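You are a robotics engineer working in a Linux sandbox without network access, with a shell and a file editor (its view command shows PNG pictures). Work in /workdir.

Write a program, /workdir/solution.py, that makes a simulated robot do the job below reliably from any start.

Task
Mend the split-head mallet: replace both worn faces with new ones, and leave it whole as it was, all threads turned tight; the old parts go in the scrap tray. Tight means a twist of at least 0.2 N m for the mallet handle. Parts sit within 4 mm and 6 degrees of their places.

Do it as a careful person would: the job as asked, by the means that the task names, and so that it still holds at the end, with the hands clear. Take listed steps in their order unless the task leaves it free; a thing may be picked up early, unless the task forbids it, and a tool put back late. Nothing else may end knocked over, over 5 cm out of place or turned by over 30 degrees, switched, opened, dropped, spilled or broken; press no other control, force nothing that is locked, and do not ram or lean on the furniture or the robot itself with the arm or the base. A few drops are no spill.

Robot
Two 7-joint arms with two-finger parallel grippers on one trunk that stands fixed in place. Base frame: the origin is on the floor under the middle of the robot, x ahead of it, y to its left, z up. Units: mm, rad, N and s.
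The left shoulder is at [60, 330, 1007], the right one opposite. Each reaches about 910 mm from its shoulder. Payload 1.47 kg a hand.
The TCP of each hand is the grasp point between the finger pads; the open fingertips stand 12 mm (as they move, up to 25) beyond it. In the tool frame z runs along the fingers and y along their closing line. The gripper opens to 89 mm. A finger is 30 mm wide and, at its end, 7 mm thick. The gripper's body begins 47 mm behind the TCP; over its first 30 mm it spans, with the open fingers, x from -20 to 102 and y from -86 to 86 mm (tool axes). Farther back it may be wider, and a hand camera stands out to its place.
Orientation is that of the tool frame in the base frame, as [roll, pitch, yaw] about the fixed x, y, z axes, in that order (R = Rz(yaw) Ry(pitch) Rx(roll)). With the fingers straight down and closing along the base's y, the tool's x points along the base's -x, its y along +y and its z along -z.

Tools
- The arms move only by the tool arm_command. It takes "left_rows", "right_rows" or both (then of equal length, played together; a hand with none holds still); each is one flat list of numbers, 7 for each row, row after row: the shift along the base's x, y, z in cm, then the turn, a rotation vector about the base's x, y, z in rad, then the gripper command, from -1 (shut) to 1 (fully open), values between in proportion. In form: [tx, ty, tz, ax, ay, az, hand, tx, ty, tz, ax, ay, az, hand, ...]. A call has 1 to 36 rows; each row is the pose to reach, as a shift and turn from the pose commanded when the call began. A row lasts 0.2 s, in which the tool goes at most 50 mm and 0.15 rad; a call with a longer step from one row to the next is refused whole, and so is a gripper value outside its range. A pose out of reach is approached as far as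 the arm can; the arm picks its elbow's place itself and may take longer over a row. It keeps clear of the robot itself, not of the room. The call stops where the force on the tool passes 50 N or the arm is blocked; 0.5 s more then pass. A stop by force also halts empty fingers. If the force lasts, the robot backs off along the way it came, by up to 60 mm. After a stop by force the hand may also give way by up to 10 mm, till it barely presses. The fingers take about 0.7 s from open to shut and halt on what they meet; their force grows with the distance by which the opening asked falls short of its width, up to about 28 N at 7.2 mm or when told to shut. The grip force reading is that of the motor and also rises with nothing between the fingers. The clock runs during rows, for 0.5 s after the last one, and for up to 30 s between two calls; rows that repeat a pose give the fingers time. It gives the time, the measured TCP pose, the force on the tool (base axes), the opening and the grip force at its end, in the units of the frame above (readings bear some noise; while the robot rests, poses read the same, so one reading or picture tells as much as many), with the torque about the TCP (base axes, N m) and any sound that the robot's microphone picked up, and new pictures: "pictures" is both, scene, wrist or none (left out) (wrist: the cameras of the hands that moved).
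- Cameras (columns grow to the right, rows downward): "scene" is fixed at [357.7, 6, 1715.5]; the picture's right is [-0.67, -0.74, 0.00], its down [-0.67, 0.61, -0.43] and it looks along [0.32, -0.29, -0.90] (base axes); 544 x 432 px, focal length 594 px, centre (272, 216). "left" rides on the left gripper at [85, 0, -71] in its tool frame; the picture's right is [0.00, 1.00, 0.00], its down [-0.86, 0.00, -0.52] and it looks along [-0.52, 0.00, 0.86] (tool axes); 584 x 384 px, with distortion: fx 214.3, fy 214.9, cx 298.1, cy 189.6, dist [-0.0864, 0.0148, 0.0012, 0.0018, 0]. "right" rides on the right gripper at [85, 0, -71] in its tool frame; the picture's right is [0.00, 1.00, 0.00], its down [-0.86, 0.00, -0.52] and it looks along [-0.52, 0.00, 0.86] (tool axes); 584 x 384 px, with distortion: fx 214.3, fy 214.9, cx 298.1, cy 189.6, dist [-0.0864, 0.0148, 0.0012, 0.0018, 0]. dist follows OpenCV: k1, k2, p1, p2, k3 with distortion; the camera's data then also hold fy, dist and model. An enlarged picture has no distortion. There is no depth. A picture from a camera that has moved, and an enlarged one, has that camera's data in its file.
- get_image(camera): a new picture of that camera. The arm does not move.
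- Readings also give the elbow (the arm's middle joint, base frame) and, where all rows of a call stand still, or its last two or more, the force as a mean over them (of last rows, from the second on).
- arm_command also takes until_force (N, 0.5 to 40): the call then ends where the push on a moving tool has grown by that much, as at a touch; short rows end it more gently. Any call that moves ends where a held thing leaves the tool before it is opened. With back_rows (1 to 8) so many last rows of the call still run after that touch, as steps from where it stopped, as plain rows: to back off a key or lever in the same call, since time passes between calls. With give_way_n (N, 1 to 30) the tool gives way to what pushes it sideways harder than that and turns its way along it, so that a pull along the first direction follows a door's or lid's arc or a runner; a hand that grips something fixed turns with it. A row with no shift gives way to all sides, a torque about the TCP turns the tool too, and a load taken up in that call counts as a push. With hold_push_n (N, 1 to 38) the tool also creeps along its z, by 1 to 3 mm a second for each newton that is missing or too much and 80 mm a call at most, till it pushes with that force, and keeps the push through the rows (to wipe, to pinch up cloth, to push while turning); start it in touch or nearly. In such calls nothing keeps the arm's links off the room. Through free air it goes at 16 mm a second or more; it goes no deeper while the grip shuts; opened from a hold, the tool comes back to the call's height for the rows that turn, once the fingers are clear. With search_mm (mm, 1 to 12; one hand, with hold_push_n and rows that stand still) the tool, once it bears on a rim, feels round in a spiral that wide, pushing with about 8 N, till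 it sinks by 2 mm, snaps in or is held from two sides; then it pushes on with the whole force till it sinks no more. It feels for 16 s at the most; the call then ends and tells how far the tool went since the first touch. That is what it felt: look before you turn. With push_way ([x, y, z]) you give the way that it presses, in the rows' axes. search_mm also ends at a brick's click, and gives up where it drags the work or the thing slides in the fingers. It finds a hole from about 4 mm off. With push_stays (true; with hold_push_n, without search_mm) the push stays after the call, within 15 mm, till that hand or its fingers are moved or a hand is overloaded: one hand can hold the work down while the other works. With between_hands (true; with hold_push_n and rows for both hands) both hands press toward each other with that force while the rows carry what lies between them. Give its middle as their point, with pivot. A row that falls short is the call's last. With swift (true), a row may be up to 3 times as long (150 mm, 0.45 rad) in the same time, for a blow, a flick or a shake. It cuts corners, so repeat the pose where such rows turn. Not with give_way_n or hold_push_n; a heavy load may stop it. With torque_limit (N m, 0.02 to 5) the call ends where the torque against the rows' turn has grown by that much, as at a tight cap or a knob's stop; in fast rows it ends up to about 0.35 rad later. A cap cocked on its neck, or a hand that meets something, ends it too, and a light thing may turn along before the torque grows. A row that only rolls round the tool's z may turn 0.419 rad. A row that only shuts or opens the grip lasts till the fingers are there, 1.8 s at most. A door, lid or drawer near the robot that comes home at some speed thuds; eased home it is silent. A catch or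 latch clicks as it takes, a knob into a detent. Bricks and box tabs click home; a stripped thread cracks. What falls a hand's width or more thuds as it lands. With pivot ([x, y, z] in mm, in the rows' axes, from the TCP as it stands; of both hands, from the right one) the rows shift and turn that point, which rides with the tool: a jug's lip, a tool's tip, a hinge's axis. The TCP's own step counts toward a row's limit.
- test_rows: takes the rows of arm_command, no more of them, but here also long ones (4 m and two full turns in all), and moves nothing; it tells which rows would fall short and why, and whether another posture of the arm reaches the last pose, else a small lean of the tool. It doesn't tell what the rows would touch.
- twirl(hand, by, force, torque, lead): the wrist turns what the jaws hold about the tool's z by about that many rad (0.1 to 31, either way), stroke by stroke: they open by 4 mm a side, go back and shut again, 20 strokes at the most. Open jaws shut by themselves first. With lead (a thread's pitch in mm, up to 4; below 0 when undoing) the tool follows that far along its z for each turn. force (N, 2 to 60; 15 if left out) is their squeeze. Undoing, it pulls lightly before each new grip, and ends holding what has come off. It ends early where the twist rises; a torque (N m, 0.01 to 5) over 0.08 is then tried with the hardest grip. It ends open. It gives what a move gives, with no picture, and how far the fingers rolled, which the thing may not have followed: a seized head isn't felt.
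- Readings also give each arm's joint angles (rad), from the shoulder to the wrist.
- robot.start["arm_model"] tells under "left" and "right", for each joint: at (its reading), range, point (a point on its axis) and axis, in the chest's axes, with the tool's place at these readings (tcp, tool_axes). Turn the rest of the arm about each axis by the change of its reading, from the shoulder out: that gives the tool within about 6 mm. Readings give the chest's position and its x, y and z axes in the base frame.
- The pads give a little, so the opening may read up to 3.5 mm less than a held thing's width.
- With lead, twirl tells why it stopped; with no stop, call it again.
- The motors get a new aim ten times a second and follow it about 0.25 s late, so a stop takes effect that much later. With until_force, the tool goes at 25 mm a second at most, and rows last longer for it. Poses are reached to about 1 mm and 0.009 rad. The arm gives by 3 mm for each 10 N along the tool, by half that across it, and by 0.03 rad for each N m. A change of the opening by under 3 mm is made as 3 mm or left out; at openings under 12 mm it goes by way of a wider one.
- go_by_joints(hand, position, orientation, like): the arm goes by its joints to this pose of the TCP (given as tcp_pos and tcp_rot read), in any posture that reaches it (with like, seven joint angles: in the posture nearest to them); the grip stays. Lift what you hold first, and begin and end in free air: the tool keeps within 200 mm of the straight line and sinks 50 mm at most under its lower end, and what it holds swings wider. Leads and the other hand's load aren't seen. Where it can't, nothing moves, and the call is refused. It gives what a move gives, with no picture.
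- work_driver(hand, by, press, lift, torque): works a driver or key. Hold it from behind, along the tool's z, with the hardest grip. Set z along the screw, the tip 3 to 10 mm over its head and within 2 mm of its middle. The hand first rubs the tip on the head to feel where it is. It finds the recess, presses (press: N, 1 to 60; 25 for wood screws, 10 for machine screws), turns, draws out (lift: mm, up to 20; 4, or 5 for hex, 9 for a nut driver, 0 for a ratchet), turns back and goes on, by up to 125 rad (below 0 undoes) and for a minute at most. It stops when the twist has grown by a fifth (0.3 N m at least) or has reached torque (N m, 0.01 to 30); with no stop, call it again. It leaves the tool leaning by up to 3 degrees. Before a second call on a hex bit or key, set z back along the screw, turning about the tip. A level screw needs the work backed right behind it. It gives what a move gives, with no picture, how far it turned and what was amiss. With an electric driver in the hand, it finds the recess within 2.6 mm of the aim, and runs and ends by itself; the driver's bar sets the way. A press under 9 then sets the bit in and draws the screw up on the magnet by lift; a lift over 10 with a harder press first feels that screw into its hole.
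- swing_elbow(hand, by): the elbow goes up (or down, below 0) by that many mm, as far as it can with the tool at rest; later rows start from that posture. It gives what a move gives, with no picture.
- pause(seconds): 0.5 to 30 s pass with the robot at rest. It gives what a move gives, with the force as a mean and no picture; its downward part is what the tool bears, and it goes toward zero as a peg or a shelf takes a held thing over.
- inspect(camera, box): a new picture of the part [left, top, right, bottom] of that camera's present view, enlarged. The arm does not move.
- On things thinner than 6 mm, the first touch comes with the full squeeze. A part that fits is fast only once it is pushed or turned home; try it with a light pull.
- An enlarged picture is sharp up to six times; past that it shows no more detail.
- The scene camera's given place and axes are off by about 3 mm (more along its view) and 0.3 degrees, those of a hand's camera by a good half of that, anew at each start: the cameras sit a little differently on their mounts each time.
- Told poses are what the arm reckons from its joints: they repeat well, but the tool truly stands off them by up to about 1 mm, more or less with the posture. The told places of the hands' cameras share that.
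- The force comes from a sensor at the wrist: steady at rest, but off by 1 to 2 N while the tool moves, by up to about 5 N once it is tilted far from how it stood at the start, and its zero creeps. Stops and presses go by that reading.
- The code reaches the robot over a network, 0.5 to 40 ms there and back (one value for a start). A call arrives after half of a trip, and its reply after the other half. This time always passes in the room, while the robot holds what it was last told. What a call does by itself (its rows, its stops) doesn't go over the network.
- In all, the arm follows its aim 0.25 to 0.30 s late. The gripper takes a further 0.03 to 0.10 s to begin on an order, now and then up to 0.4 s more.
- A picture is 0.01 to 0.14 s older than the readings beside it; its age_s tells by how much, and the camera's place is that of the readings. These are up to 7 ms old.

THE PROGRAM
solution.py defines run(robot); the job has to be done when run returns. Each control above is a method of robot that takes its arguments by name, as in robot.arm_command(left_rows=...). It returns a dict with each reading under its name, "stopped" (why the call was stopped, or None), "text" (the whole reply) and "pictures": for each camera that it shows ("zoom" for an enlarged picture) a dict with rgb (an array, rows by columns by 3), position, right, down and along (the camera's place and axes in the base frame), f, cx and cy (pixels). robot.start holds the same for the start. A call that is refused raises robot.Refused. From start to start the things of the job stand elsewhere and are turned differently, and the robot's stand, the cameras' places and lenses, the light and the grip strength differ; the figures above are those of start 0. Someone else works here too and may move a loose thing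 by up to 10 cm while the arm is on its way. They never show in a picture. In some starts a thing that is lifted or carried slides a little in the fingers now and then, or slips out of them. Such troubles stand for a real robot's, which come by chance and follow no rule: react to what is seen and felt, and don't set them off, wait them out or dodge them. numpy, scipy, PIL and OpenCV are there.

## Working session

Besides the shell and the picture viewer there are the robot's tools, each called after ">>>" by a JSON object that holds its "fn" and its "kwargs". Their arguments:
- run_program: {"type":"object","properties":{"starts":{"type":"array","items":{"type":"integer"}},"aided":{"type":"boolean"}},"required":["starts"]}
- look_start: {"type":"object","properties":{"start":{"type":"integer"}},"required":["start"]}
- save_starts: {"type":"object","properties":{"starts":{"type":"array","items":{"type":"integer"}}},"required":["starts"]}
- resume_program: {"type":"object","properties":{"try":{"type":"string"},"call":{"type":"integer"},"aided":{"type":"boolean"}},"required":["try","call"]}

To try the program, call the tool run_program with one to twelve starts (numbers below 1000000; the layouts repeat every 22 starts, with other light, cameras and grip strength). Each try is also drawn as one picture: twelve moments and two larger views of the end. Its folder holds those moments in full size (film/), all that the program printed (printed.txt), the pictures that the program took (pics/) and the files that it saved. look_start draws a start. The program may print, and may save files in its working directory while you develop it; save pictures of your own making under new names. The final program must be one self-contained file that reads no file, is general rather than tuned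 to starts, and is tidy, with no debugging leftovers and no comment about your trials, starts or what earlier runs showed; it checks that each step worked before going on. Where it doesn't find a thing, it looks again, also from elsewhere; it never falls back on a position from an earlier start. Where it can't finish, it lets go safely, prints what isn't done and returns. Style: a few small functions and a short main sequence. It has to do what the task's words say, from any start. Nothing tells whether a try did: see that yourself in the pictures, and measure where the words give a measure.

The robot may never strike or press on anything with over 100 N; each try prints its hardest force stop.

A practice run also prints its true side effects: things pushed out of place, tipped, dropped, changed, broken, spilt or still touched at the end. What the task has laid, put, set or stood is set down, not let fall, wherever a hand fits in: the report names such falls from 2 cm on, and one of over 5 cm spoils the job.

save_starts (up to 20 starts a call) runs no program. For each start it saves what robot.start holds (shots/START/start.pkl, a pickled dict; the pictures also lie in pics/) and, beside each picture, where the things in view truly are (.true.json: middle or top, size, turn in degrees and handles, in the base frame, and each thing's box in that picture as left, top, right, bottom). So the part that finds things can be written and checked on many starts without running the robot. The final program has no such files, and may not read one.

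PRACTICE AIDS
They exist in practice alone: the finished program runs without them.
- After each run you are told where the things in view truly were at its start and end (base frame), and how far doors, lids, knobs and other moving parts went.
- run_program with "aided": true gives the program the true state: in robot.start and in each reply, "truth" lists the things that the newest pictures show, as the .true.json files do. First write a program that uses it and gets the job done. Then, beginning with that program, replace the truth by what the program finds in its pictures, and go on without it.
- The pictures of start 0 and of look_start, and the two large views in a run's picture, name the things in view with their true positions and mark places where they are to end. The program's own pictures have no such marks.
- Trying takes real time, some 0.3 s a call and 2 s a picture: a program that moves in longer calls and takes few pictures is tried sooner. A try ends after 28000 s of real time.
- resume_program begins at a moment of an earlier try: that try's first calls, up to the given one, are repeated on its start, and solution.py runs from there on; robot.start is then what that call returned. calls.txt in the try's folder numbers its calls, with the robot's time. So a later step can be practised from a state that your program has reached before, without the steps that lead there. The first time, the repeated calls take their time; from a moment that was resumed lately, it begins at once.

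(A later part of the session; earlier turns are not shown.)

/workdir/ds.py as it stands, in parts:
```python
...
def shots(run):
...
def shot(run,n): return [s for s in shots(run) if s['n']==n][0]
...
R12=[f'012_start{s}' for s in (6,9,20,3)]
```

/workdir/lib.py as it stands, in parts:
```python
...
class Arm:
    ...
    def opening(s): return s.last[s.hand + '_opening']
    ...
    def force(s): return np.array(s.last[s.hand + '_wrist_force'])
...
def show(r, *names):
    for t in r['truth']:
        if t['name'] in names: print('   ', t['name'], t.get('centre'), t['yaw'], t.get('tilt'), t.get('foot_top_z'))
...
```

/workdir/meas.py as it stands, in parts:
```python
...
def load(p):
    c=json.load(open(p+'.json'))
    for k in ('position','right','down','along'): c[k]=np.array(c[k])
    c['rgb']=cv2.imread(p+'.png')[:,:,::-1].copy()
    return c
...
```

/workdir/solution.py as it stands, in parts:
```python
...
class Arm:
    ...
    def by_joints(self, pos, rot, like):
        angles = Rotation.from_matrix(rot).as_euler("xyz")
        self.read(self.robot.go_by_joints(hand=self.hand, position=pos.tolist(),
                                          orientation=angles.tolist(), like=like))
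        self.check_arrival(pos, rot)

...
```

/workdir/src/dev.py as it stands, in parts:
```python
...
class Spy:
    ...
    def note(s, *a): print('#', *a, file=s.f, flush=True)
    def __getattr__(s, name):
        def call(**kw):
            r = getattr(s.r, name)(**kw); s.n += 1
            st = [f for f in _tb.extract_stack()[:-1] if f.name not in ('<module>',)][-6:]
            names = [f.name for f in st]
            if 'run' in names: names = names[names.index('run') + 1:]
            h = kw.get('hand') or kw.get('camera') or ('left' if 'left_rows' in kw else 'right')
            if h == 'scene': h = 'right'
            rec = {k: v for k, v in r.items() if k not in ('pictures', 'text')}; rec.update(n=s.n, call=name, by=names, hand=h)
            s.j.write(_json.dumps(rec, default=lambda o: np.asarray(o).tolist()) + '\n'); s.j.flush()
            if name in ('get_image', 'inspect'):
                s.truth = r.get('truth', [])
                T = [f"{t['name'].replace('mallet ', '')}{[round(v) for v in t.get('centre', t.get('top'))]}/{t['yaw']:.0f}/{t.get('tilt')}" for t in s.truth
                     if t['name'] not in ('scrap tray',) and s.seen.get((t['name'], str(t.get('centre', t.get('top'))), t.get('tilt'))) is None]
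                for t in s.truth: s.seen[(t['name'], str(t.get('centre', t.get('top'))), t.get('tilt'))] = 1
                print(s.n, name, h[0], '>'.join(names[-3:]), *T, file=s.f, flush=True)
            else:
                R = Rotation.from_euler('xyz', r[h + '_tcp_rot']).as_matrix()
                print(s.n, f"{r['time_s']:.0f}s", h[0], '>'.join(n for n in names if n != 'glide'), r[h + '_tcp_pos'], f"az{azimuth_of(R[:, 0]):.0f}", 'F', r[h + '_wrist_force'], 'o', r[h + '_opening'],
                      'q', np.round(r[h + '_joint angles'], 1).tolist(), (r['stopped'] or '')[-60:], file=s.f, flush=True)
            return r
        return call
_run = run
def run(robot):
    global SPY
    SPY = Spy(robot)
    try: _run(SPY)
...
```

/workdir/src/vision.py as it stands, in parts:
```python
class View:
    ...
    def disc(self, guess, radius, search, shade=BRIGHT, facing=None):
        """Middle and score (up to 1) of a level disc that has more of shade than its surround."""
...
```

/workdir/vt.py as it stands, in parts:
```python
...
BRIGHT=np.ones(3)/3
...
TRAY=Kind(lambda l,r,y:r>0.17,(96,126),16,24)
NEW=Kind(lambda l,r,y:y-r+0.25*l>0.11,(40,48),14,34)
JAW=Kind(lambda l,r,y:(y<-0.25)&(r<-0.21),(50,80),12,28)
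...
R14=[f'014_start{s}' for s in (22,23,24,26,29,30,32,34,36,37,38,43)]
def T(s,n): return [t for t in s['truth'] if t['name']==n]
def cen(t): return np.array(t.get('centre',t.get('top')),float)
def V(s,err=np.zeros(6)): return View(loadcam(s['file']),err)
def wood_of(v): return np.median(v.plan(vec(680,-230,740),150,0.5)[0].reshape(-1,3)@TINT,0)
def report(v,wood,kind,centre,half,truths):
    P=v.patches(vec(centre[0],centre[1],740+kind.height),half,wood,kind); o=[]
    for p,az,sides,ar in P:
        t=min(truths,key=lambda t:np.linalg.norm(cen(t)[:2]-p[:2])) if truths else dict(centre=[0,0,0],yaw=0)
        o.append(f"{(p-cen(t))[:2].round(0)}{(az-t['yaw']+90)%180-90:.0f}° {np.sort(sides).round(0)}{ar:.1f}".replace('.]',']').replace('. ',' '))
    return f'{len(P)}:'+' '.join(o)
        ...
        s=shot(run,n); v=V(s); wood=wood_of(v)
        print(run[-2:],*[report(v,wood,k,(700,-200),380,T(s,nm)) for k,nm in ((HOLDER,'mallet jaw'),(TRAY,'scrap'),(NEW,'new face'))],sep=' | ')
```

View /workdir/pics/t1.png

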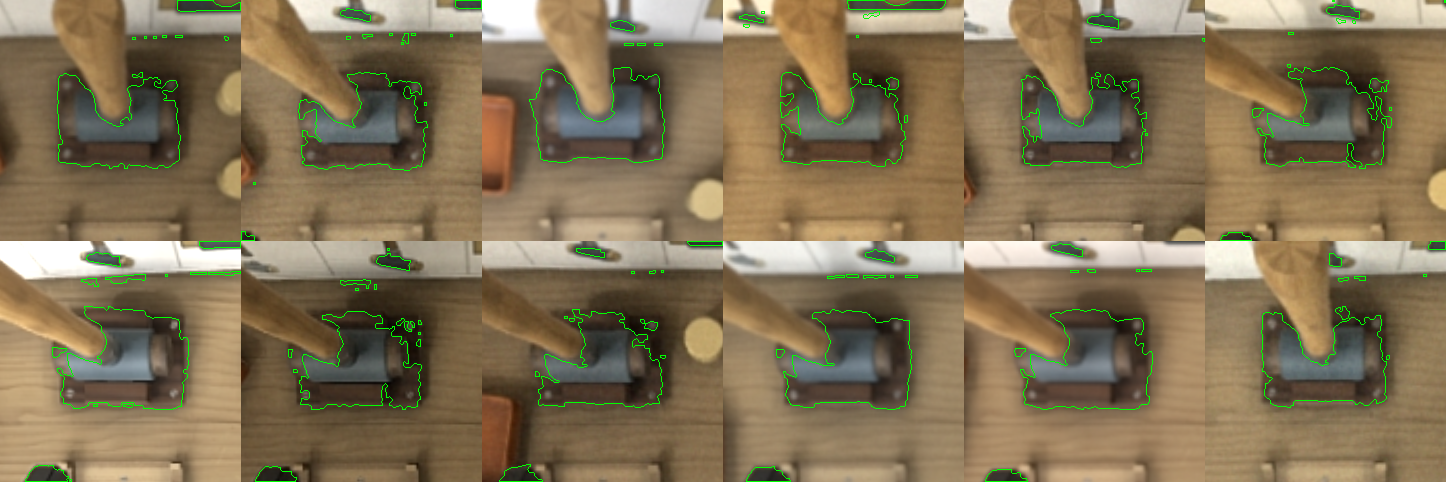

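```bash
cd /workdir && cat > t.py <<'E'
from vt import *
J=JAW._replace(height=48,size=(48,78),slack=14); N=NEW._replace(height=24,size=(38,44))
for run in R14:
    for n in (3,5):
        s=shot(run,n); v=V(s); wood=wood_of(v)
        print(run[-2:],*[report(v,wood,k,(700,-200),380,T(s,nm)) for k,nm in ((J,'mallet jaw'),(N,'new face'))],sep=' | ')
for run in R12:
    S=shots(run); v=V(S[0]); wood=wood_of(v); print(run)
    for n in (49,100,177,178):
        s=shot(run,n); print('  jaw',n,report(V(s),wood,JAW._replace(height=24),(650,-200),200,T(s,'mallet jaw')),end='')
    print()
    for n in (62,64,69,83,85,90,100):
        s=shot(run,n); print('  tray',n,report(V(s),wood,TRAY,(650,0),200,T(s,'scrap')),end='')
    print()
    for n in (100,103,105,137,140,142):
        s=shot(run,n); v=V(s); F=T(s,'new face'); F=sorted([cen(t) for t in F if cen(t)[2]<770],key=lambda f:f[0])[0]+[0,0,17]
        for sh in (BRIGHT,(-0.9,2.1,-0.9),(0.5,0.8,-1)):
            p,sc=v.disc(F+[3,2,0],18.5,10,sh); print(f' {(p-F)[:2].round(1)}{sc:.2f}',end='')
        print(' |',end='\n' if n in (105,142) else '')
E
python t.py
```

```text
22 | 1:[-4  0]0° [45 73]0.2 | 2:[ 0 -0]-4° [41 43]0.7 [-0  1]-52° [40 50]0.7
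22 | 1:[-2  2]0° [44 73]0.2 | 2:[1 2]-4° [40 43]0.7 [1 2]75° [42 45]0.6
23 | 1:[-6 -1]0° [45 74]0.2 | 2:[ 0 -2]-6° [40 41]0.7 [-2  2]83° [38 54]0.7
23 | 1:[-4 -1]2° [44 74]0.2 | 2:[ 0 -2]-6° [38 41]0.7 [-1  1]76° [39 53]0.7
24 | 1:[0 0]0° [44 73]0.2 | 2:[4 0]38° [37 41]0.7 [3 3]16° [39 52]0.5
24 | 1:[1 1]0° [44 72]0.2 | 2:[2 1]30° [37 47]0.6 [4 0]38° [38 40]0.6
26 | 1:[-2  2]0° [44 73]0.2 | 2:[1 2]-84° [43 46]0.6 [2 2]22° [39 53]0.7
26 | 1:[-0  2]0° [43 72]0.2 | 2:[0 4]51° [39 49]0.6 [1 2]22° [38 51]0.7
29 | 1:[-3  2]0° [44 73]0.2 | 2:[1 1]23° [38 40]0.6 [1 5]-52° [38 55]0.7
29 | 1:[-2  2]0° [43 73]0.2 | 2:[-0  1]-4° [38 39]0.6 [0 5]-49° [39 54]0.7
30 | 1:[-5  4]3° [46 78]0.3 | 2:[0 2]6° [39 41]0.7 [1 1]59° [30 50]0.5
30 | 1:[-2  4]0° [44 77]0.3 | 2:[3 0]58° [34 44]0.5 [2 2]-21° [39 39]0.8
32 | 1:[-2 -0]0° [45 77]0.3 | 2:[ 2 -0]31° [39 45]0.8 [0 2]62° [37 55]0.7
32 | 1:[-0  0]0° [43 76]0.3 | 2:[ 2 -1]31° [38 42]0.8 [-0 -1]76° [36 51]0.7
34 | 1:[-4  4]3° [46 77]0.3 | 2:[3 4]76° [39 44]0.7 [3 9]-70° [31 39]0.5
34 | 1:[-1  4]0° [44 76]0.3 | 2:[1 2]-10° [41 41]0.5 [2 4]-5° [38 39]0.7
36 | 1:[-3  3]0° [45 78]0.2 | 2:[2 4]-57° [39 45]0.6 [-1  4]-24° [39 52]0.7
36 | 1:[-2  3]0° [45 76]0.3 | 2:[1 4]-63° [38 43]0.5 [0 4]-47° [38 51]0.7
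37 | 1:[-3 -0]0° [44 77]0.3 | 2:[ 1 -1]-26° [36 45]0.7 [1 0]-87° [34 50]0.6
37 | 1:[-2 -2]0° [43 75]0.3 | 2:[ 3 -3]-71° [38 42]0.6 [ 1 -4]-66° [35 47]0.6
38 | 1:[-4  1]3° [45 76]0.3 | 2:[ 3 -2]20° [35 48]0.5 [1 0]-41° [37 49]0.7
38 | 1:[-2  0]2° [44 75]0.3 | 2:[ 2 -2]4° [41 44]0.6 [ 4 -4]54° [37 41]0.6
43 | 1:[-2  2]0° [45 74]0.2 | 2:[3 1]88° [39 52]0.6 [ 1 -1]86° [39 56]0.6
43 | 1:[0 2]0° [43 74]0.2 | 2:[3 0]81° [39 52]0.6 [4 0]48° [40 52]0.6
012_start6
  jaw 49 1:[-2 -1]0° [38 76]0.6  jaw 100 1:[128   2]-1° [46 75]0.2  jaw 177 0:  jaw 178 0:
  tray 62 1:[1 1]-0° [ 98 127]0.4  tray 64 1:[2 4]-0° [ 98 122]0.4  tray 69 1:[2 2]-0° [ 98 127]0.4  tray 83 1:[2 1]-0° [ 98 127]0.4  tray 85 0:  tray 90 1:[2 3]1° [ 98 130]0.4  tray 100 1:[ 2 -2]0° [100 137]0.5
 [1.2 1.9]0.71 [1.5 2.3]0.43 [2.3 3.5]0.32 | [1.2 1.5]0.72 [1.4 1.3]0.46 [0.  1.7]0.38 | [1.3 0.5]0.69 [1.6 0.3]0.47 [ 2.3 -0.1]0.49 |
 [2.1 1.5]0.58 [2.1 0.4]0.32 [ 8.1 -1.7]0.26 | [0.8 2. ]0.64 [1.3 1.9]0.46 [-0.1  2.9]0.41 | [1.7 0.3]0.52 [2.9 0.5]0.41 [2.9 0.1]0.47 |
012_start9
  jaw 49 1:[-1 -2]0° [38 76]0.6  jaw 100 1:[130  -0]-2° [46 73]0.2  jaw 177 0:  jaw 178 0:
  tray 62 1:[2 2]0° [100 128]0.5  tray 64 1:[2 3]0° [ 98 123]0.4  tray 69 1:[2 1]0° [ 99 128]0.5  tray 83 1:[2 1]0° [ 99 128]0.5  tray 85 0:  tray 90 1:[2 2]0° [ 98 130]0.4  tray 100 1:[4 0]1° [101 133]0.4
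 [2.4 0.8]0.64 [2.6 0.5]0.35 [ 6.2 -1.5]0.26 | [1.1 1.5]0.75 [1.2 1.3]0.47 [0.  1.3]0.39 | [0.9 1.1]0.60 [1.1 0.8]0.44 [ 1.8 -0. ]0.55 |
 [2.6 1.2]0.58 [3.  0.5]0.35 [ 2.8 -1.1]0.31 | [1.2 0.6]0.74 [1.  0.7]0.47 [0.4 0.6]0.40 | [0.1 0.6]0.57 [0.5 0.6]0.44 [1.  0.2]0.49 |
012_start20
  jaw 49 1:[-2 -4]1° [38 76]0.5  jaw 100 1:[127  -1]-1° [48 74]0.2  jaw 177 0:  jaw 178 1:[-2 -4]1° [38 76]0.5
  tray 62 1:[1 1]-0° [ 97 127]0.5  tray 64 1:[-0  2]-0° [ 97 124]0.4  tray 69 1:[-0  1]-1° [ 98 125]0.5  tray 83 1:[1 1]-1° [ 97 127]0.5  tray 85 0:  tray 90 1:[-0  4]-2° [ 97 128]0.4  tray 100 1:[ 2 -8]-1° [102 137]0.5
 [ 1.  -0.7]0.76 [ 1.2 -0.6]0.47 [ 1.3 -5.3]0.31 | [1.  0.8]0.82 [1.3 0.9]0.54 [ 2.8 -1.9]0.38 | [0.1 0.4]0.78 [0.4 0.3]0.62 [ 1.3 -0. ]0.61 |
 [1.6 0. ]0.65 [2.6 0.1]0.35 [ 6.1 -1.6]0.24 | [1.  0.2]0.78 [0.7 0.2]0.49 [-0.9  0.7]0.37 | [0.6 0.3]0.77 [0.8 0.2]0.60 [ 1.7 -0.4]0.55 |
012_start3
  jaw 49 1:[-2  1]0° [39 77]0.6  jaw 100 2:[130   1]-2° [48 73]0.2 [-1  2]0° [38 76]0.7  jaw 177 0:  jaw 178 1:[-3  1]0° [38 77]0.6
  tray 62 1:[1 1]0° [ 99 129]0.5  tray 64 1:[8 1]0° [ 98 113]0.4  tray 69 1:[1 1]0° [ 99 129]0.4  tray 83 1:[2 1]-0° [ 99 129]0.5  tray 85 0:  tray 90 1:[2 0]-0° [ 99 130]0.3  tray 100 1:[ 3 -1]0° [105 128]0.4
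 [ 1.4 -0.4]0.12 [ 3.5 -2.8]0.10 [ 2.6 -4.6]0.07 | [-0.3  0.2]0.74 [-0.3  0.1]0.50 [-1.2  0.5]0.39 | [-1.5  0.1]0.64 [-1. -0.]0.46 [-0.5 -0.5]0.46 |
 [2.7 0.7]0.64 [3.  0.3]0.35 [ 5.6 -3.2]0.25 | [-0.1 -0.1]0.74 [-0.2 -0.3]0.48 [-1.  -0.1]0.39 | [-0.5 -0.3]0.63 [-0.2 -0.4]0.44 [ 0.6 -1. ]0.49 |
```

```bash
cd /workdir && cp src/core.py src/core_old.py && cat > src/core.py <<'E'
"""Mend the split-head mallet: handle off, jaw off, worn faces out, new faces in, jaw on, handle on.

The right hand does the work and the looking; the left hand holds the handle meanwhile.
Lengths are in mm and angles in degrees, except for joint angles and the robot's own calls.
"""
from collections import namedtuple

import cv2
import numpy as np
from scipy.optimize import least_squares
from scipy.spatial.transform import Rotation

UP = np.array([0.0, 0.0, 1.0])
SHOULDER = np.array([60.0, -330.0, 1007.0])
WORKSPACE = np.array([690.0, -220.0, 740.0])

# The mallet in its holder: x across the head, y along it, z up from the bench.
SCREWS = np.array([(x, y, 13.2) for x in (-34.22, 34.22) for y in (-52.14, 52.14)])
AXIS, BOSS_TOP, THREAD_START, STUD_TOP, HANDLE_GRIP = 36.0, 69.0, 76.0, 82.0, 245.0
FACE_LENGTH, FACE_END, PITCH, FERRULE = 34.0, 52.0, 1.75, 34.7
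FACE_WIDTH, BOSS_WIDTH, KNOB_WIDTH, SHAFT_WIDTH = 37.5, 28.0, 27.0, 24.0

# Colours are logarithms, less those of the bench: lightness, red over green, green over blue.
TINT = np.array([(1 / 3, 1 / 3, 1 / 3), (1, -1, 0), (0, 1, -1)]).T
BRIGHT, DARK, WARM = np.full(3, 1 / 3), np.full(3, -1 / 3), np.array([1, 0.5, -1])
Kind = namedtuple("Kind", "name colour size slack")
JAW = Kind("jaw", lambda light, red, yellow: (red < -0.21) & (yellow < -0.25), (42, 76), 12)
TRAY = Kind("scrap tray", lambda light, red, yellow: red > 0.17, (99, 130), 14)
NEW = Kind("new face", lambda light, red, yellow: yellow - red + light / 4 > 0.11, (38, 46), 15)
WALL = Kind("wall", lambda light, red, yellow: yellow < -0.12, None, None)


class Failed(Exception):
    """A step did not work."""


def vec(*values):
    return np.array(values, float)


def turn(axis, degrees):
    return Rotation.from_rotvec(np.radians(degrees) * np.asarray(axis, float)).as_matrix()


def heading(azimuth):
    return turn(UP, azimuth)[:, 0]


def azimuth_of(v):
    return np.degrees(np.arctan2(v[1], v[0]))


def level(v):
    return v * (1, 1, 0)


def aim(azimuth, tilt=0.0):
    """Fingers down with the camera towards azimuth, then tilted up that way."""
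    return turn(UP, azimuth) @ turn((0, 1, 0), -tilt) @ np.diag([1.0, -1.0, -1.0])


def reach(opening):
    """How far the fingertips stand beyond the TCP at this opening."""
    return np.sqrt(55.0 ** 2 - (opening / 2 - 9.0) ** 2) - 30.0


def end_grip(end, out, side, slant, past=4.0):
    """The pose that holds a face by its outer 12 mm, coming from side at slant to its axis."""
    s, c = np.sin(np.radians(slant)), np.cos(np.radians(slant))
    z, x = -c * out - s * side, s * out - c * side
    return end - 12 * out - past * side - reach(FACE_WIDTH) * z + 15 * x, np.column_stack([x, np.cross(z, x), z])


class Arm:
    """One arm, moved to absolute poses; each reply is checked for a lost load."""

    def __init__(self, robot, hand):
        self.robot, self.hand, self.grip, self.load = robot, hand, 1.0, None
        self.read(robot.start)

    def read(self, reply, goal=None):
        self.stopped = reply["stopped"] or ""
        self.pos = vec(*reply[self.hand + "_tcp_pos"])
        self.rot = Rotation.from_euler("xyz", reply[self.hand + "_tcp_rot"]).as_matrix()
        self.opening = reply[self.hand + "_opening"]
        self.force = vec(*reply[self.hand + "_wrist_force"])
        self.roll = reply[self.hand + "_joint angles"][6]
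        self.goal, self.goal_rot = goal if goal and not self.stopped else (self.pos, self.rot)
        if self.load and abs(self.opening - self.load) > 4:
            self.load = None
            raise Failed(f"the {self.hand} hand does not hold its part")

    def rest(self):
        self.read(self.robot.pause(seconds=0.5), (self.goal, self.goal_rot))

    def glide(self, shift, spin=(0, 0, 0), step=35.0, **options):
        """Shift the tool and spin it by a rotation vector, in even rows."""
        shift, spin = vec(*shift), vec(*spin)
        count = int(min(36, 1 + max(np.linalg.norm(shift) / step, np.linalg.norm(spin) / 0.13)))
        rows = [float(v) for k in np.arange(1, count + 1) / count
                for v in (*(k * shift / 10), *(k * spin), self.grip)]
        reply = self.robot.arm_command(**{self.hand + "_rows": rows}, **options)
        self.read(reply, (self.goal + shift, Rotation.from_rotvec(spin).as_matrix() @ self.goal_rot))

    def move(self, pos=None, rot=None, step=35.0):
        pos = self.goal if pos is None else pos
        rot = self.goal_rot if rot is None else rot
        self.glide(pos - self.goal, Rotation.from_matrix(rot @ self.goal_rot.T).as_rotvec(), step)
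        self.check_arrival(pos, rot)

    def by_joints(self, pos, rot, like):
        angles = Rotation.from_matrix(rot).as_euler("xyz")
        self.read(self.robot.go_by_joints(hand=self.hand, position=pos.tolist(),
                                          orientation=angles.tolist(), like=like))
        self.check_arrival(pos, rot)

    def check_arrival(self, pos, rot):
        if np.linalg.norm(self.pos - pos) > 6 or Rotation.from_matrix(self.rot @ rot.T).magnitude() > 0.06:
            raise Failed(f"the {self.hand} arm did not get to {pos.round()} {self.stopped}")

    def swing(self, azimuth):
        """Turn the hand about the vertical, the way round that the wrist allows."""
        angle = np.radians((azimuth - azimuth_of(self.goal_rot[:, 0]) + 180) % 360 - 180)
        angle = min(angle + vec(-2, 0, 2) * np.pi, key=lambda a: abs(self.roll - a))
        parts = 1 + int(abs(angle) / 4.5)
        for _ in range(parts * (abs(angle) > 0.3)):
            self.glide((0, 0, 0), UP * angle / parts)

    def travel(self, pos, rot):
        self.swing(azimuth_of(rot[:, 0]))
        self.move(pos, rot)

    def touch(self, shift, force, step):
        """Creep along shift; tell whether something stopped the tool."""
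        self.glide(shift, step=step, until_force=force)
        return bool(self.stopped)

    def open(self, opening):
        self.grip, self.load = opening / 44.5 - 1, None
        self.glide((0, 0, 0))

    def grasp(self, width):
        self.grip, self.load = -1.0, width
        self.glide((0, 0, 0))

    def twirl(self, **options):
        """Twirl until it ends by itself, and tell why it did."""
        self.load = None
        for _ in range(3):
            self.read(self.robot.twirl(hand=self.hand, force=30, **options))
            self.grip = -1.0 if "held" in self.stopped else self.opening / 44.5 - 1
            if self.stopped:
                break
        return self.stopped
E
cat > src/vision.py <<'E'


class View:
    """A picture and its camera, corrected by the error (shift, turn) of the camera's mount."""

    def __init__(self, picture, error=np.zeros(6), wood=np.zeros(3)):
        self.picture, self.wood = picture, wood
        told = np.array([picture[key] for key in ("right", "down", "along")])
        self.origin = picture["position"] + error[:3] @ told
        self.axes = Rotation.from_rotvec(error[3:6]).as_matrix().T @ told

    def project(self, points):
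        lens = self.picture
        x, y, depth = np.moveaxis((points - self.origin) @ self.axes.T, -1, 0)
        x, y = np.array([x, y]) / np.maximum(depth, 1.0)
        k1, k2, p1, p2, k3 = lens.get("dist", np.zeros(5))
        r2 = x * x + y * y
        gain = 1 + r2 * (k1 + r2 * (k2 + r2 * k3)) + 2 * (p1 * y + p2 * x)
        return np.stack([lens["f"] * (x * gain + p2 * r2) + lens["cx"],
                         lens.get("fy", lens["f"]) * (y * gain + p1 * r2) + lens["cy"]], -1)

    def shows(self, point):
        pixel, size = self.project(point), vec(*self.picture["rgb"].shape[1::-1])
        return np.all(abs(pixel - size / 2) < size / 2 - 18)

    def plan(self, centre, half, scale=1, azimuth=0):
        """A level rectangle round centre, as log colours, and the place of each of its pixels."""
        x, y = np.meshgrid(*[np.arange(-round(h * scale), round(h * scale) + 1) / scale for h in half])
        grid = centre + np.dstack([x, y, 0 * x]) @ turn(UP, azimuth).T
        shrink = self.picture["f"] / np.linalg.norm(self.origin - centre) / scale
        rgb = cv2.GaussianBlur(np.float32(self.picture["rgb"]), (0, 0), 0.45 * shrink)
        pixels = np.float32(np.clip(self.project(grid), -9, 999))
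        flat = cv2.remap(rgb, pixels, None, cv2.INTER_LINEAR, borderMode=cv2.BORDER_REPLICATE)
        return np.log(flat + 4), grid

    def tints(self, centre, half, azimuth=0):
        image = cv2.GaussianBlur(self.plan(centre, half, 1, azimuth)[0], (0, 0), 1)
        return np.moveaxis(image @ TINT - self.wood, -1, 0)

    def share(self, kind, centre, half, azimuth=0):
        """How much of a level rectangle has the colour of this kind of thing."""
        light, red, yellow = self.tints(centre, half, azimuth)
        return kind.colour(0 * light, red, yellow).mean()

    def patches(self, kind, centre, half):
        """Middle and azimuth of each patch on the bench with this kind's colour and size."""
        light, red, yellow = self.tints(centre, (half, half))
        wooden = np.hypot(red, yellow) < 0.06
        light -= np.median(light[wooden]) if wooden.any() else 0
        mask = cv2.morphologyEx(np.uint8(kind.colour(light, red, yellow)), cv2.MORPH_OPEN, np.ones((3, 3)))
        found = []
        for outline in cv2.findContours(mask, cv2.RETR_EXTERNAL, cv2.CHAIN_APPROX_SIMPLE)[0]:
            (x, y), sides, angle = cv2.minAreaRect(outline)
            around = cv2.getRectSubPix(np.float32(wooden), (int(max(sides)) + 70,) * 2, (x, y))
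            if np.abs(np.sort(sides) - kind.size).max() < kind.slack and around.mean() > 0.15:
                found.append((centre + (x - half, y - half, 0), angle + 90 * (sides[1] > sides[0])))
        return sorted(found, key=lambda patch: np.linalg.norm(patch[0] - centre))

    def disc(self, guess, radius, search, shade=BRIGHT, facing=None):
        """Middle and score (up to 1) of a level disc that has more of shade than its surround."""
        scale = 5
        image, grid = self.plan(guess, [search + radius + 2] * 2, scale)
        gy, gx = np.gradient(cv2.GaussianBlur(image @ np.float32(shade), (0, 0), 1.5) * scale)
        steep = np.hypot(gx, gy) + 0.05
        x, y = np.meshgrid(*[np.arange(-round(radius * scale) - 6, round(radius * scale) + 7)] * 2)
        r = np.hypot(x, y) + 1e-6
        ring = np.exp(-0.5 * (r - radius * scale) ** 2)
        if facing is not None:
            ring *= x * facing[0] + y * facing[1] > 0.25 * r
        ring /= -ring.sum() * r
        score = cv2.filter2D(gx / steep, -1, ring * x) + cv2.filter2D(gy / steep, -1, ring * y)
        score[np.linalg.norm(grid - guess, axis=2) > search] = 0
        near = np.linalg.norm(grid - grid.reshape(-1, 3)[score.argmax()], axis=2) < 1.5
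        weight = near * (np.maximum(score - 0.93 * score.max(), 0) + 1e-9)
        return np.tensordot(weight, grid, 2) / weight.sum(), score.max()


class Site:
    """What the arm's camera has learnt: the bench's colour, the holder's place and its own error."""

    def __init__(self, arm):
        self.arm, self.wood = arm, np.zeros(3)
        self.camera = View(arm.robot.start["pictures"][arm.hand])
        self.camera.origin = (self.camera.origin - arm.pos) @ arm.rot
        self.camera.axes = self.camera.axes @ arm.rot
        self.assume(WORKSPACE, 0)

    def assume(self, origin, azimuth):
        self.sightings, self.error, self.origin, self.azimuth = [], np.zeros(6), origin, azimuth

    def at(self, *offset):
        return self.origin + turn(UP, self.azimuth) @ offset

    def aim(self, azimuth, tilt=0.0):
        return aim(self.azimuth + azimuth, tilt)

    def look(self, centre=None, radius=None):
        """A picture from where the hand is; with a centre, enlarged round it."""
        arm = self.arm
        arm.rest()
        if centre is None:
            return View(arm.robot.get_image(camera=arm.hand)["pictures"][arm.hand], self.error, self.wood)
        cross = centre + radius * np.array([(0, 0, 0), (1, 0, 0), (0, 1, 0), (-1, 0, 0), (0, -1, 0)])
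        pixels = self.camera.project((cross - arm.pos) @ arm.rot)
        size = vec(*self.camera.picture["rgb"].shape[1::-1])
        half = size * np.clip(np.abs(pixels - pixels[0]).max() / size[1], 1 / 12, 0.49)
        middle = np.clip(pixels[0], half, size - half)
        box = [int(v) for v in (*(middle - half), *(middle + half))]
        return View(arm.robot.inspect(camera=arm.hand, box=box)["pictures"]["zoom"], self.error, self.wood)

    def look_down(self, spot, radius, azimuth=0):
        """An enlarged picture from right above a spot."""
        rot = aim(azimuth, 15)
        self.arm.travel(level(spot) + (self.origin[2] + 235) * UP - rot @ self.camera.origin, rot)
        return self.look(spot, radius)

    def sight(self, view, search=4):
        """Refit to the holder's screws in this view; give how far off they still seem in it."""
        seen = []
        for screw in SCREWS:
            spot, score = view.disc(self.at(*screw), 3.5, search)
            if score > 0.62 and view.shows(spot):
                seen.append((view.picture, screw, view.axes @ (spot - view.origin)))
        self.sightings += seen
        prior = np.r_[np.zeros(6), self.origin, self.azimuth]
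        spread = np.r_[[1.2] * 3, [0.002] * 3, 10, 10, 10, 5]

        def misses(fit, sightings):
            for picture, screw, ray in sightings:
                camera, spot = View(picture, fit), fit[6:9] + turn(UP, fit[9]) @ screw
                ray = ray @ camera.axes
                yield camera.origin + ray * (spot[2] - camera.origin[2]) / ray[2] - spot

        def cost(x):
            return np.r_[np.ravel(list(misses(prior + x * spread, self.sightings))) / 0.3, x]

        fit = prior + spread * least_squares(cost, np.zeros(10), loss="soft_l1", max_nfev=30).x
        self.error, self.origin, self.azimuth = fit[:6], fit[6:9], fit[9]
        view.__init__(view.picture, self.error, self.wood)
        return np.mean(list(misses(fit, seen)) or [np.zeros(3)], axis=0)
E
cat > src/steps.py <<'E'


def find_mallet(site):
    """Find the mallet's head by its colour, and make sure of it by the holder's screws."""
    for side in (0, 130, -130):
        site.arm.by_joints(WORKSPACE + (-110, side - 30, 350), aim(0, 30), [0.1, 0, 0, 2, 0, 0.5, 0])
        site.wood = np.zeros(3)
        view = site.look()
        site.wood = view.wood = np.median(view.tints(WORKSPACE, (110, 220)), axis=(1, 2))
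        for middle, azimuth in view.patches(JAW, WORKSPACE + 48 * UP, 350):
            site.assume(middle - 48 * UP, azimuth % 180 - 90)
            site.sight(site.look(site.at(0, 0, 10), 80), search=11)
            NOTE('mallet', site.origin, site.azimuth, len(site.sightings))
            if len(site.sightings) > 1:
                return
    raise Failed("the mallet is not to be seen")


def find(site, kind, height, spots):
    """Look over the bench from above one spot after another, till things of this kind show."""
    for spot in spots:
        site.arm.travel(level(spot) + (-70, 0, site.origin[2] + 270), aim(0, 25))
        view = site.look()
        found = [patch for patch in view.patches(kind, site.at(0, 0, height), 420) if view.shows(patch[0])]
        if found:
            return view, found
    raise Failed(f"no {kind.name} is to be seen")


def find_stud(site):
    """The tip of the crown's stud; a crown that has rolled in the holder is set straight first."""
    arm = site.arm
    for _ in range(3):
        view = site.look_down(site.at(0, 0, 25), 60)
        drift = site.sight(view)
        tip, score = view.disc(site.at(0, 0, STUD_TOP - 1), 5.8, 16)
        off = level(tip - drift - site.origin)
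        NOTE('stud', off, score, 'drift', drift, 'M', site.origin, site.azimuth)
        if score > 0.4 and np.linalg.norm(off) < 1.6:
            return site.origin + off, view
        for azimuth in (-90, 0):
            arm.travel(site.at(0, 0, 130), site.aim(azimuth))
            arm.open(60)
            arm.move(site.at(0, 0, BOSS_TOP + 2 + reach(12)), step=15)
            arm.grasp(None)
            arm.open(40)
            arm.move(site.at(0, 0, 130), step=15)
    raise Failed("the crown does not lie straight in the holder")


def unscrew_handle(site):
    arm = site.arm
    arm.move(site.at(-90, -90, 300), site.aim(-90))
    arm.move(site.at(0, -70, HANDLE_GRIP))
    site.sight(site.look(site.at(0, 0, 10), 70))
    arm.move(site.at(0, 0, HANDLE_GRIP), step=15)
    for azimuth in (-90, 0, 90):
        arm.swing(site.azimuth + azimuth)
        site.sight(site.look(site.at(0, 0, 10), 70))
    NOTE('M', site.origin, site.azimuth, site.error, len(site.sightings))
    arm.move(site.at(0, 0, HANDLE_GRIP), site.aim(90))
    arm.open(40)
    if "held" not in arm.twirl(by=-31, lead=-PITCH):
        raise Failed("the handle has not come off")
    arm.load = KNOB_WIDTH
    arm.move(site.at(0, 0, HANDLE_GRIP + 18), step=5)


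def meeting(site):
    """Where the right hand holds the handle's knob, and the left its shaft, as it changes hands."""
    knob = site.at(-100, 20, HANDLE_GRIP + 18)
    return knob, aim(50), knob - 120 * UP, aim(-40, 85)


def hand_over(site, left):
    right = site.arm
    knob, knob_rot, shaft, shaft_rot = meeting(site)
    right.move(knob, step=15)
    right.travel(knob, knob_rot)
    left.open(60)
    left.move(shaft - 90 * shaft_rot[:, 2], shaft_rot)
    left.move(shaft, step=15)
    left.grasp(SHAFT_WIDTH)
    right.open(45)
    right.move(knob + 75 * UP)
    left.move(site.at(-125, 440, 143), aim(-15, 75))


def take_back(site, left):
    right = site.arm
    knob, knob_rot, shaft, shaft_rot = meeting(site)
    right.travel(knob + 75 * UP, knob_rot)
    right.open(75)
    left.move(shaft, shaft_rot)
    site.look()
    right.move(knob, step=15)
    right.grasp(KNOB_WIDTH)
    left.open(60)
    left.move(shaft - 100 * shaft_rot[:, 2])
    left.move(vec(520, 250, 1000), aim(-30, 75))


def park_jaw(site):
    """Lift the jaw off the stud and set it down in front of the holder."""
    arm = site.arm
    stud, _ = find_stud(site)
    grip = (BOSS_TOP - 11 + reach(BOSS_WIDTH)) * UP
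    arm.travel(stud + grip + 55 * UP, site.aim(-90))
    arm.open(45)
    arm.move(stud + grip, step=12)
    arm.grasp(BOSS_WIDTH)
    arm.move(stud + grip + 55 * UP, step=8)
    arm.move(site.at(-123, 0, 55) + grip)
    arm.move(site.at(-123, 0, -18) + grip, step=15)
    if not arm.touch(-24 * UP, 3, 1.5):
        raise Failed("the jaw did not come to rest")
    NOTE('park', arm.pos - site.origin - grip)
    arm.open(45)
    arm.move(site.at(-123, 0, 55) + grip)


def tray_below(site, azimuth):
    """A view from above the tray, its middle and the azimuth of its length."""
    for attempt in range(3):
        view = site.look_down(site.tray, 130, azimuth)
        for middle, azimuth in view.patches(TRAY, site.tray, 220)[:1]:
            site.tray = middle
            if np.linalg.norm(level(middle - view.origin)) < 40:
                return view, middle, (azimuth + 30) % 180 - 30
            break
        else:
            site.tray = find(site, TRAY, 24, [site.at(-40, y, 0) for y in (150, 60, 220)])[1][0][0]
    raise Failed("the scrap tray is not to be seen")


def scrap_face(site, side):
    """Lift the worn face on this side out of the crown and lay it in the tray."""
    arm = site.arm
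    out = heading(site.azimuth + 90 * side)
    pos, rot = end_grip(site.at(0, side * FACE_END, AXIS), out, UP, 90, past=7)
    arm.travel(pos + 95 * UP, rot)
    arm.open(50)
    arm.move(pos, step=15)
    arm.grasp(FACE_WIDTH)
    arm.move(pos + 2 * out + 95 * UP, step=12)
    view, tray, azimuth = tray_below(site, 50)
    along = heading(azimuth)
    free = [view.share(TRAY, tray + x * along, (16, 36), azimuth) for x in (-34, 14)]
    spot = tray + along * (-34 if free[0] > free[1] - 0.15 else 14) - 1 * UP
    NOTE('tray', tray, azimuth, free)
    pos, rot = end_grip(along * FACE_LENGTH / 2, along, UP, 90, past=7)
    lean = turn(np.cross(heading(azimuth_of(tray - SHOULDER)), UP), 15)
    pos, rot = spot + lean @ pos, lean @ rot
    arm.travel(pos + 60 * UP, rot)
    site.look()
    arm.move(pos + 12 * UP, step=15)
    if not arm.touch(-20 * UP, 2.5, 1.5):
        raise Failed("the worn face did not come to rest")
    arm.open(45)
    arm.move(arm.goal + 90 * UP)
    view, tray, azimuth = tray_below(site, azimuth_of(rot[:, 0]))
    NOTE('in tray', 1 - view.share(TRAY, tray, (54, 39), azimuth))


def approach(site, view, face, others):
    """The azimuth from which the tilted hand has room to take an upright face."""
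    wall = next((y for y in range(-100, -600, -5) if view.share(WALL, site.at(-40, y, 0), (80, 2)) > 0.7), -600)
    posts = [(site.origin, 8, STUD_TOP), (site.origin, 45, 40), (site.at(-123, 0, 0), 42, 47)]
    posts += [(other, 19, FACE_LENGTH) for other in others]
    outline = ((24, -15, 34), (0, -15, 42), (-25, -15, 55), (-47, -20, 66), (-77, -30, 66), (-120, -40, 50))
    hand = np.array([(x, y, z) for z, x, half in outline for y in np.linspace(-half, half, 7)])
    straight = azimuth_of(face - SHOULDER)

    def merit(azimuth):
        pos, rot = end_grip(face, UP, -heading(azimuth), 65)
        points = pos + hand @ rot.T
        gaps = [np.maximum(np.linalg.norm(level(points - middle), axis=1) - radius,
                           points[:, 2] - site.origin[2] - top).min() for middle, radius, top in posts]
        return min(*gaps, points[:, 1].min() - site.at(0, wall, 0)[1], 15) - abs(azimuth - straight) / 10

    best = max(straight + np.arange(-40, 41, 2), key=merit)
    NOTE('approach', wall, straight, best, merit(best))
    return best


def take_new_face(site):
    arm = site.arm
    view, found = find(site, NEW, 24, [site.at(-20, y, 0) for y in (-180, -90, -250, 50)])
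    faces = sorted((middle + 10 * UP for middle, _ in found if abs(middle - site.origin)[:2].max() > 58),
                   key=lambda face: face[0])
    NOTE('faces', faces)
    face = faces[0]
    azimuth = approach(site, view, face, faces[1:])
    pos, rot = end_grip(face, UP, -heading(azimuth), 65)
    arm.open(54)
    arm.by_joints(pos + 140 * UP - 10 * heading(azimuth), rot, [np.radians(azimuth), 0.5, 0, 2.2, 0, -0.8, 0])
    for height in (45, 0):
        face, score = site.look(face, 40).disc(face, 18.5, 12)
        NOTE('face', face, score)
        if score < 0.42:
            raise Failed("the new face is no longer where it was")
        pos, rot = end_grip(face, UP, -heading(azimuth), 65)
        arm.move(pos + height * UP, step=20 if height else 10)
    arm.grasp(FACE_WIDTH)
    arm.move(pos + 100 * UP, step=15)
    arm.move(site.at(-95, -130, 200), aim(0, 65))
    arm.by_joints(site.at(-95, -130, 200), aim(0, 10), [0, 0.2, 0, 2.0, 0, 0.85, 0])


def seat_face(site, side):
    """Slide the held face against the end of its pocket, then lower it in."""
    arm = site.arm
    out = heading(site.azimuth + 90 * side)
    pos, rot = end_grip(site.at(0, side * FACE_END, AXIS), out, aim(site.azimuth, 12) @ -UP, 65)
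    arm.move(pos + 7 * out + 90 * UP, rot)
    arm.move(pos + 7 * out + 10 * UP, step=20)
    arm.touch(-13 * out, 1.0, 0.5)
    arm.move(arm.pos + 0.3 * out)
    arm.touch(-16 * UP, 2, 1)
    NOTE('seat', arm.pos - pos)
    arm.open(48)
    arm.move(arm.goal + 10 * out + 90 * UP, step=15)
    arm.move(site.at(-40, 0, 160), site.aim(90 * side))
    stud, view = find_stud(site)
    NOTE('seated', [view.share(NEW, site.at(0, side * y, 52), (10, 2), site.azimuth).round(2) for y in range(10, 64, 4)])


def hops():
    """Places to try round a target, nearest first."""
    return [vec(0, 0, 0)] * 2 + [0.6 * np.sqrt(k) * heading(137.5 * k) for k in range(2, 26)]


def fit_jaw(site):
    arm = site.arm
    stud, _ = find_stud(site)
    view = site.look_down(site.at(-123, 0, 25), 70)
    (jaw, azimuth), = view.patches(JAW, site.at(-123, 0, 26), 150)[:1]
    hole, score = view.disc(level(jaw) + (site.origin[2] + 41) * UP, 7, 8, DARK)
    NOTE('jaw', jaw, azimuth, hole, score)
    grip = (reach(BOSS_WIDTH) - 11) * UP
    rot = aim(azimuth % 180 - 180)
    arm.travel(hole + grip + 60 * UP, rot)
    arm.open(45)
    arm.move(hole + grip, step=15)
    offset = (hole - arm.pos) @ rot[:, 0] * site.aim(-90)[:, 0]
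    arm.grasp(BOSS_WIDTH)
    arm.move(hole + grip + 90 * UP, step=15)
    seat = stud - offset + BOSS_TOP * UP + grip
    arm.move(seat + 58 * UP, site.aim(-90))
    site.look(arm.pos, 40)
    for hop in hops():
        arm.move(seat + hop + 34 * UP, step=10)
        arm.touch(-42 * UP, 3, 2)
        NOTE('jaw down', arm.pos - seat)
        if arm.pos[2] < seat[2] + 9:
            break
        arm.move(arm.goal + 6 * UP)
    else:
        raise Failed("the jaw does not go over the stud")
    arm.open(45)
    arm.move(seat + 58 * UP, step=15)


def screw_handle(site, stud):
    arm = site.arm
    arm.swing(150)
    arm.move(site.at(-72, 0, 205), aim(150))
    if not arm.touch(-45 * UP, 3, 2):
        raise Failed("the handle's end did not reach the bench")
    length = arm.pos[2] - site.origin[2]
    clear = (length + STUD_TOP + 4) * UP
    NOTE('length', length)
    arm.move(site.at(-72, 0, 0) + clear)

    def ferrule():
        guess = arm.pos - (length - FERRULE) * UP
        view = site.look(guess - 25 * UP, 34)
        drift = site.sight(view)
        middle, score = view.disc(guess, 12, 14, WARM, facing=arm.rot[:, 0])
        NOTE('ferrule', middle - arm.pos, score, drift, 'to stud', middle - drift - stud)
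        return middle, drift

    hang = ferrule()[0] - arm.pos
    arm.move(rot=Rotation.align_vectors([-UP], [hang])[0].as_matrix() @ arm.rot)
    arm.move(stud + clear, step=15)
    for hop in hops():
        middle, drift = ferrule()
        arm.move(level(arm.pos + stud + drift + hop - middle) + (site.origin[2] * UP + clear))
        arm.touch(-14 * UP, 3, 1.5)
        nut = arm.pos[2] - site.origin[2] - length
        NOTE('nut at', nut)
        if nut < (STUD_TOP + THREAD_START) / 2:
            break
        ferrule()
        arm.move(level(arm.goal) + site.origin[2] * UP + clear)
    else:
        raise Failed("the handle does not go onto the stud")
    for _ in range(3):
        arm.glide(-1.3 * UP, -4.5 * UP)
        pressed = arm.goal
        arm.move(pressed + 3.5 * UP)
        arm.rest()
        NOTE('pull', arm.force, arm.pos - pressed)
        if arm.force[2] < -4:
            break
        arm.glide((0, 0, 0), 4.5 * UP)
        arm.touch(-6 * UP, 3, 1)
    else:
        raise Failed("the handle's thread does not take")
    arm.move(pressed + UP)
    arm.open(36)
    arm.move(level(stud) + arm.goal[2] * UP, aim(azimuth_of(arm.rot[:, 0])))
    why = arm.twirl(by=31, lead=PITCH, torque=0.4)
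    NOTE('tight', arm.pos[2] - site.origin[2] - length, why)
    if "torque" not in why:
        raise Failed("the handle is not tight")
    arm.open(89)
    arm.move(site.at(0, 0, HANDLE_GRIP), aim(azimuth_of(arm.rot[:, 0])))
    arm.swing(0)
    arm.move(site.at(-120, 0, 250), step=20)


def run(robot):
    right, left = Arm(robot, "right"), Arm(robot, "left")
    site = Site(right)
    try:
        left.by_joints(vec(520, 250, 1000), aim(-30, 75), [0.3, 0.4, 0, 1.9, 0, -0.5, 0])
        find_mallet(site)
        site.tray = site.look().patches(TRAY, site.at(0, 100, 24), 300)[0][0]
        unscrew_handle(site)
        hand_over(site, left)
        park_jaw(site)
        for side in (1, -1):
            scrap_face(site, side)
        find_stud(site)
        for side in (1, -1):
            take_new_face(site)
            seat_face(site, side)
        fit_jaw(site)
        stud, _ = find_stud(site)
        take_back(site, left)
        screw_handle(site, stud)
        site.look()
    except Failed as trouble:
        print("FAILED", trouble)
        NOTE("FAILED", trouble)
        for camera in ("right", "left", "scene"):
            robot.get_image(camera=camera)
E
python - <<'E'
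s=open('/workdir/src/dev.py').read()
s=s.replace("_run = run\n","_run = run\nnp.set_printoptions(precision=2, suppress=True, linewidth=200)\ndef NOTE(*a): SPY.note(*[round(float(v), 2) if isinstance(v, (float, np.floating)) else v for v in a])\n")
s=s.replace("h = kw.get('hand') or kw.get('camera') or ('left' if 'left_rows' in kw else 'right')","h = kw.get('hand') or kw.get('camera') or ('left' if 'left_rows' in kw else 'right')")
s=s.replace("[-6:]","[-9:]")
open('/workdir/src/dev.py','w').write(s)
E
cat > b.sh <<'E'
cd /workdir && cat src/core.py src/vision.py src/steps.py src/dev.py > solution.py && python -m pyflakes solution.py 2>/dev/null; python -c "import ast;ast.parse(open('solution.py').read())"; wc -l solution.py
E
sh b.sh; python -c "
exec(open('src/core.py').read()); print(aim(0,12)@-UP, turn((0,1,0),-12)@UP, reach(28),reach(30),reach(12))"; grep -n "touch\|r remove_jaw" runs/012_start6/log.txt | sed -n 1,14p | cut -c1-150
```

```text
681 solution.py
[-0.20791169  0.          0.9781476 ] [-0.20791169  0.          0.9781476 ] 24.772255750516614 24.671747731346578 24.918120870983927
37:37 inspect r remove_jaw>see_crown>zoom
46:46 201s r run>remove_jaw>touch [581.8, -129.8, 790.3] az-90 F [0.2, -0.3, -2.1] o 27.9 q [0.6, 0.5, -0.2, 1.9, 0.2, 0.8, 1.8] ose now lies on the r
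66:66 227s r run>scrap>touch [613.0, 14.8, 785.7] az77 F [-0.2, -0.3, 0.2] o 37.5 q [0.4, 0.7, 0.2, 1.7, -0.3, 0.5, -0.6] ose now lies on the row's li
87:87 256s r run>scrap>touch [623.7, 61.6, 785.9] az77 F [-0.2, -0.3, -0.2] o 38.1 q [0.4, 0.8, 0.2, 1.5, -0.3, 0.6, -0.5] ose now lies on the row's l
120:120 297s r run>new_face>touch [702.5, -66.4, 797.1] az85 F [-0.2, -1.0, 0.2] o 37.2 q [0.5, 1.1, 0.1, 0.9, -0.6, 1.3, -0.8] ose now lies on the ro
123:123 300s r run>new_face>touch [702.6, -65.6, 788.0] az85 F [0.0, -1.5, 1.2] o 37.2 q [0.5, 1.1, 0.1, 0.9, -0.6, 1.2, -0.8] ose now lies on the row
157:157 344s r run>new_face>touch [703.1, -193.2, 796.8] az-85 F [-0.1, -0.4, -1.5] o 38.1 q [0.1, 0.7, -0.0, 1.6, 0.7, 0.7, 1.1] ose now lies on the 
160:160 347s r run>new_face>touch [702.8, -194.3, 788.9] az-85 F [-0.7, 0.5, -0.1] o 38.1 q [0.1, 0.7, 0.0, 1.6, 0.7, 0.7, 1.1] ose now lies on the ro
185:185 378s r run>fit_jaw>touch [704.9, -129.7, 823.8] az-90 F [0.2, -0.2, -1.5] o 27.9 q [0.4, 0.9, -0.2, 1.2, 0.2, 1.1, 1.8] ose now lies on the ro
209:209 411s r run>fit_handle>touch [633.1, -130.4, 917.6] az150 F [0.4, -0.3, 0.6] o 26.7 q [0.1, 0.5, 0.4, 1.5, -0.2, 1.1, -2.2] ose now lies on the
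215:214 416s r run>fit_handle>touch [705.2, -129.4, 999.5] az150 F [0.3, -0.3, 0.7] o 26.7 q [0.2, 0.9, 0.3, 0.6, -0.3, 1.6, -2.2] ose now lies on the
220:218 426s r run>fit_handle>touch [705.4, -129.9, 1001.9] az-108 F [0.3, 0.0, -1.3] o 26.7 q [0.4, 0.9, -0.2, 0.6, 0.2, 1.7, 2.1] 
```

```bash
cd /workdir && python - <<'E'
s=open('src/steps.py').read()
s=s.replace("(site.origin[2] + 41) * UP","(site.origin[2] + 35) * UP").replace("site.at(-123, 0, 26), 150","site.at(-123, 0, 20), 150").replace("42, 47)","42, 37)")
s=s.replace("""        arm.move(seat + hop + 34 * UP, step=10)
        arm.touch(-42 * UP, 3, 2)""","""        arm.move(seat + hop + 51 * UP, step=10)
        arm.touch(-58 * UP, 3, 2)""").replace("""        arm.move(arm.goal + 6 * UP)
    else:
        raise Failed("the jaw does""","""        arm.move(level(arm.goal) + (seat[2] + 51) * UP, step=10)
    else:
        raise Failed("the jaw does""")
open('src/steps.py','w').write(s)
E
sh b.sh
```

```text
681 solution.py
```

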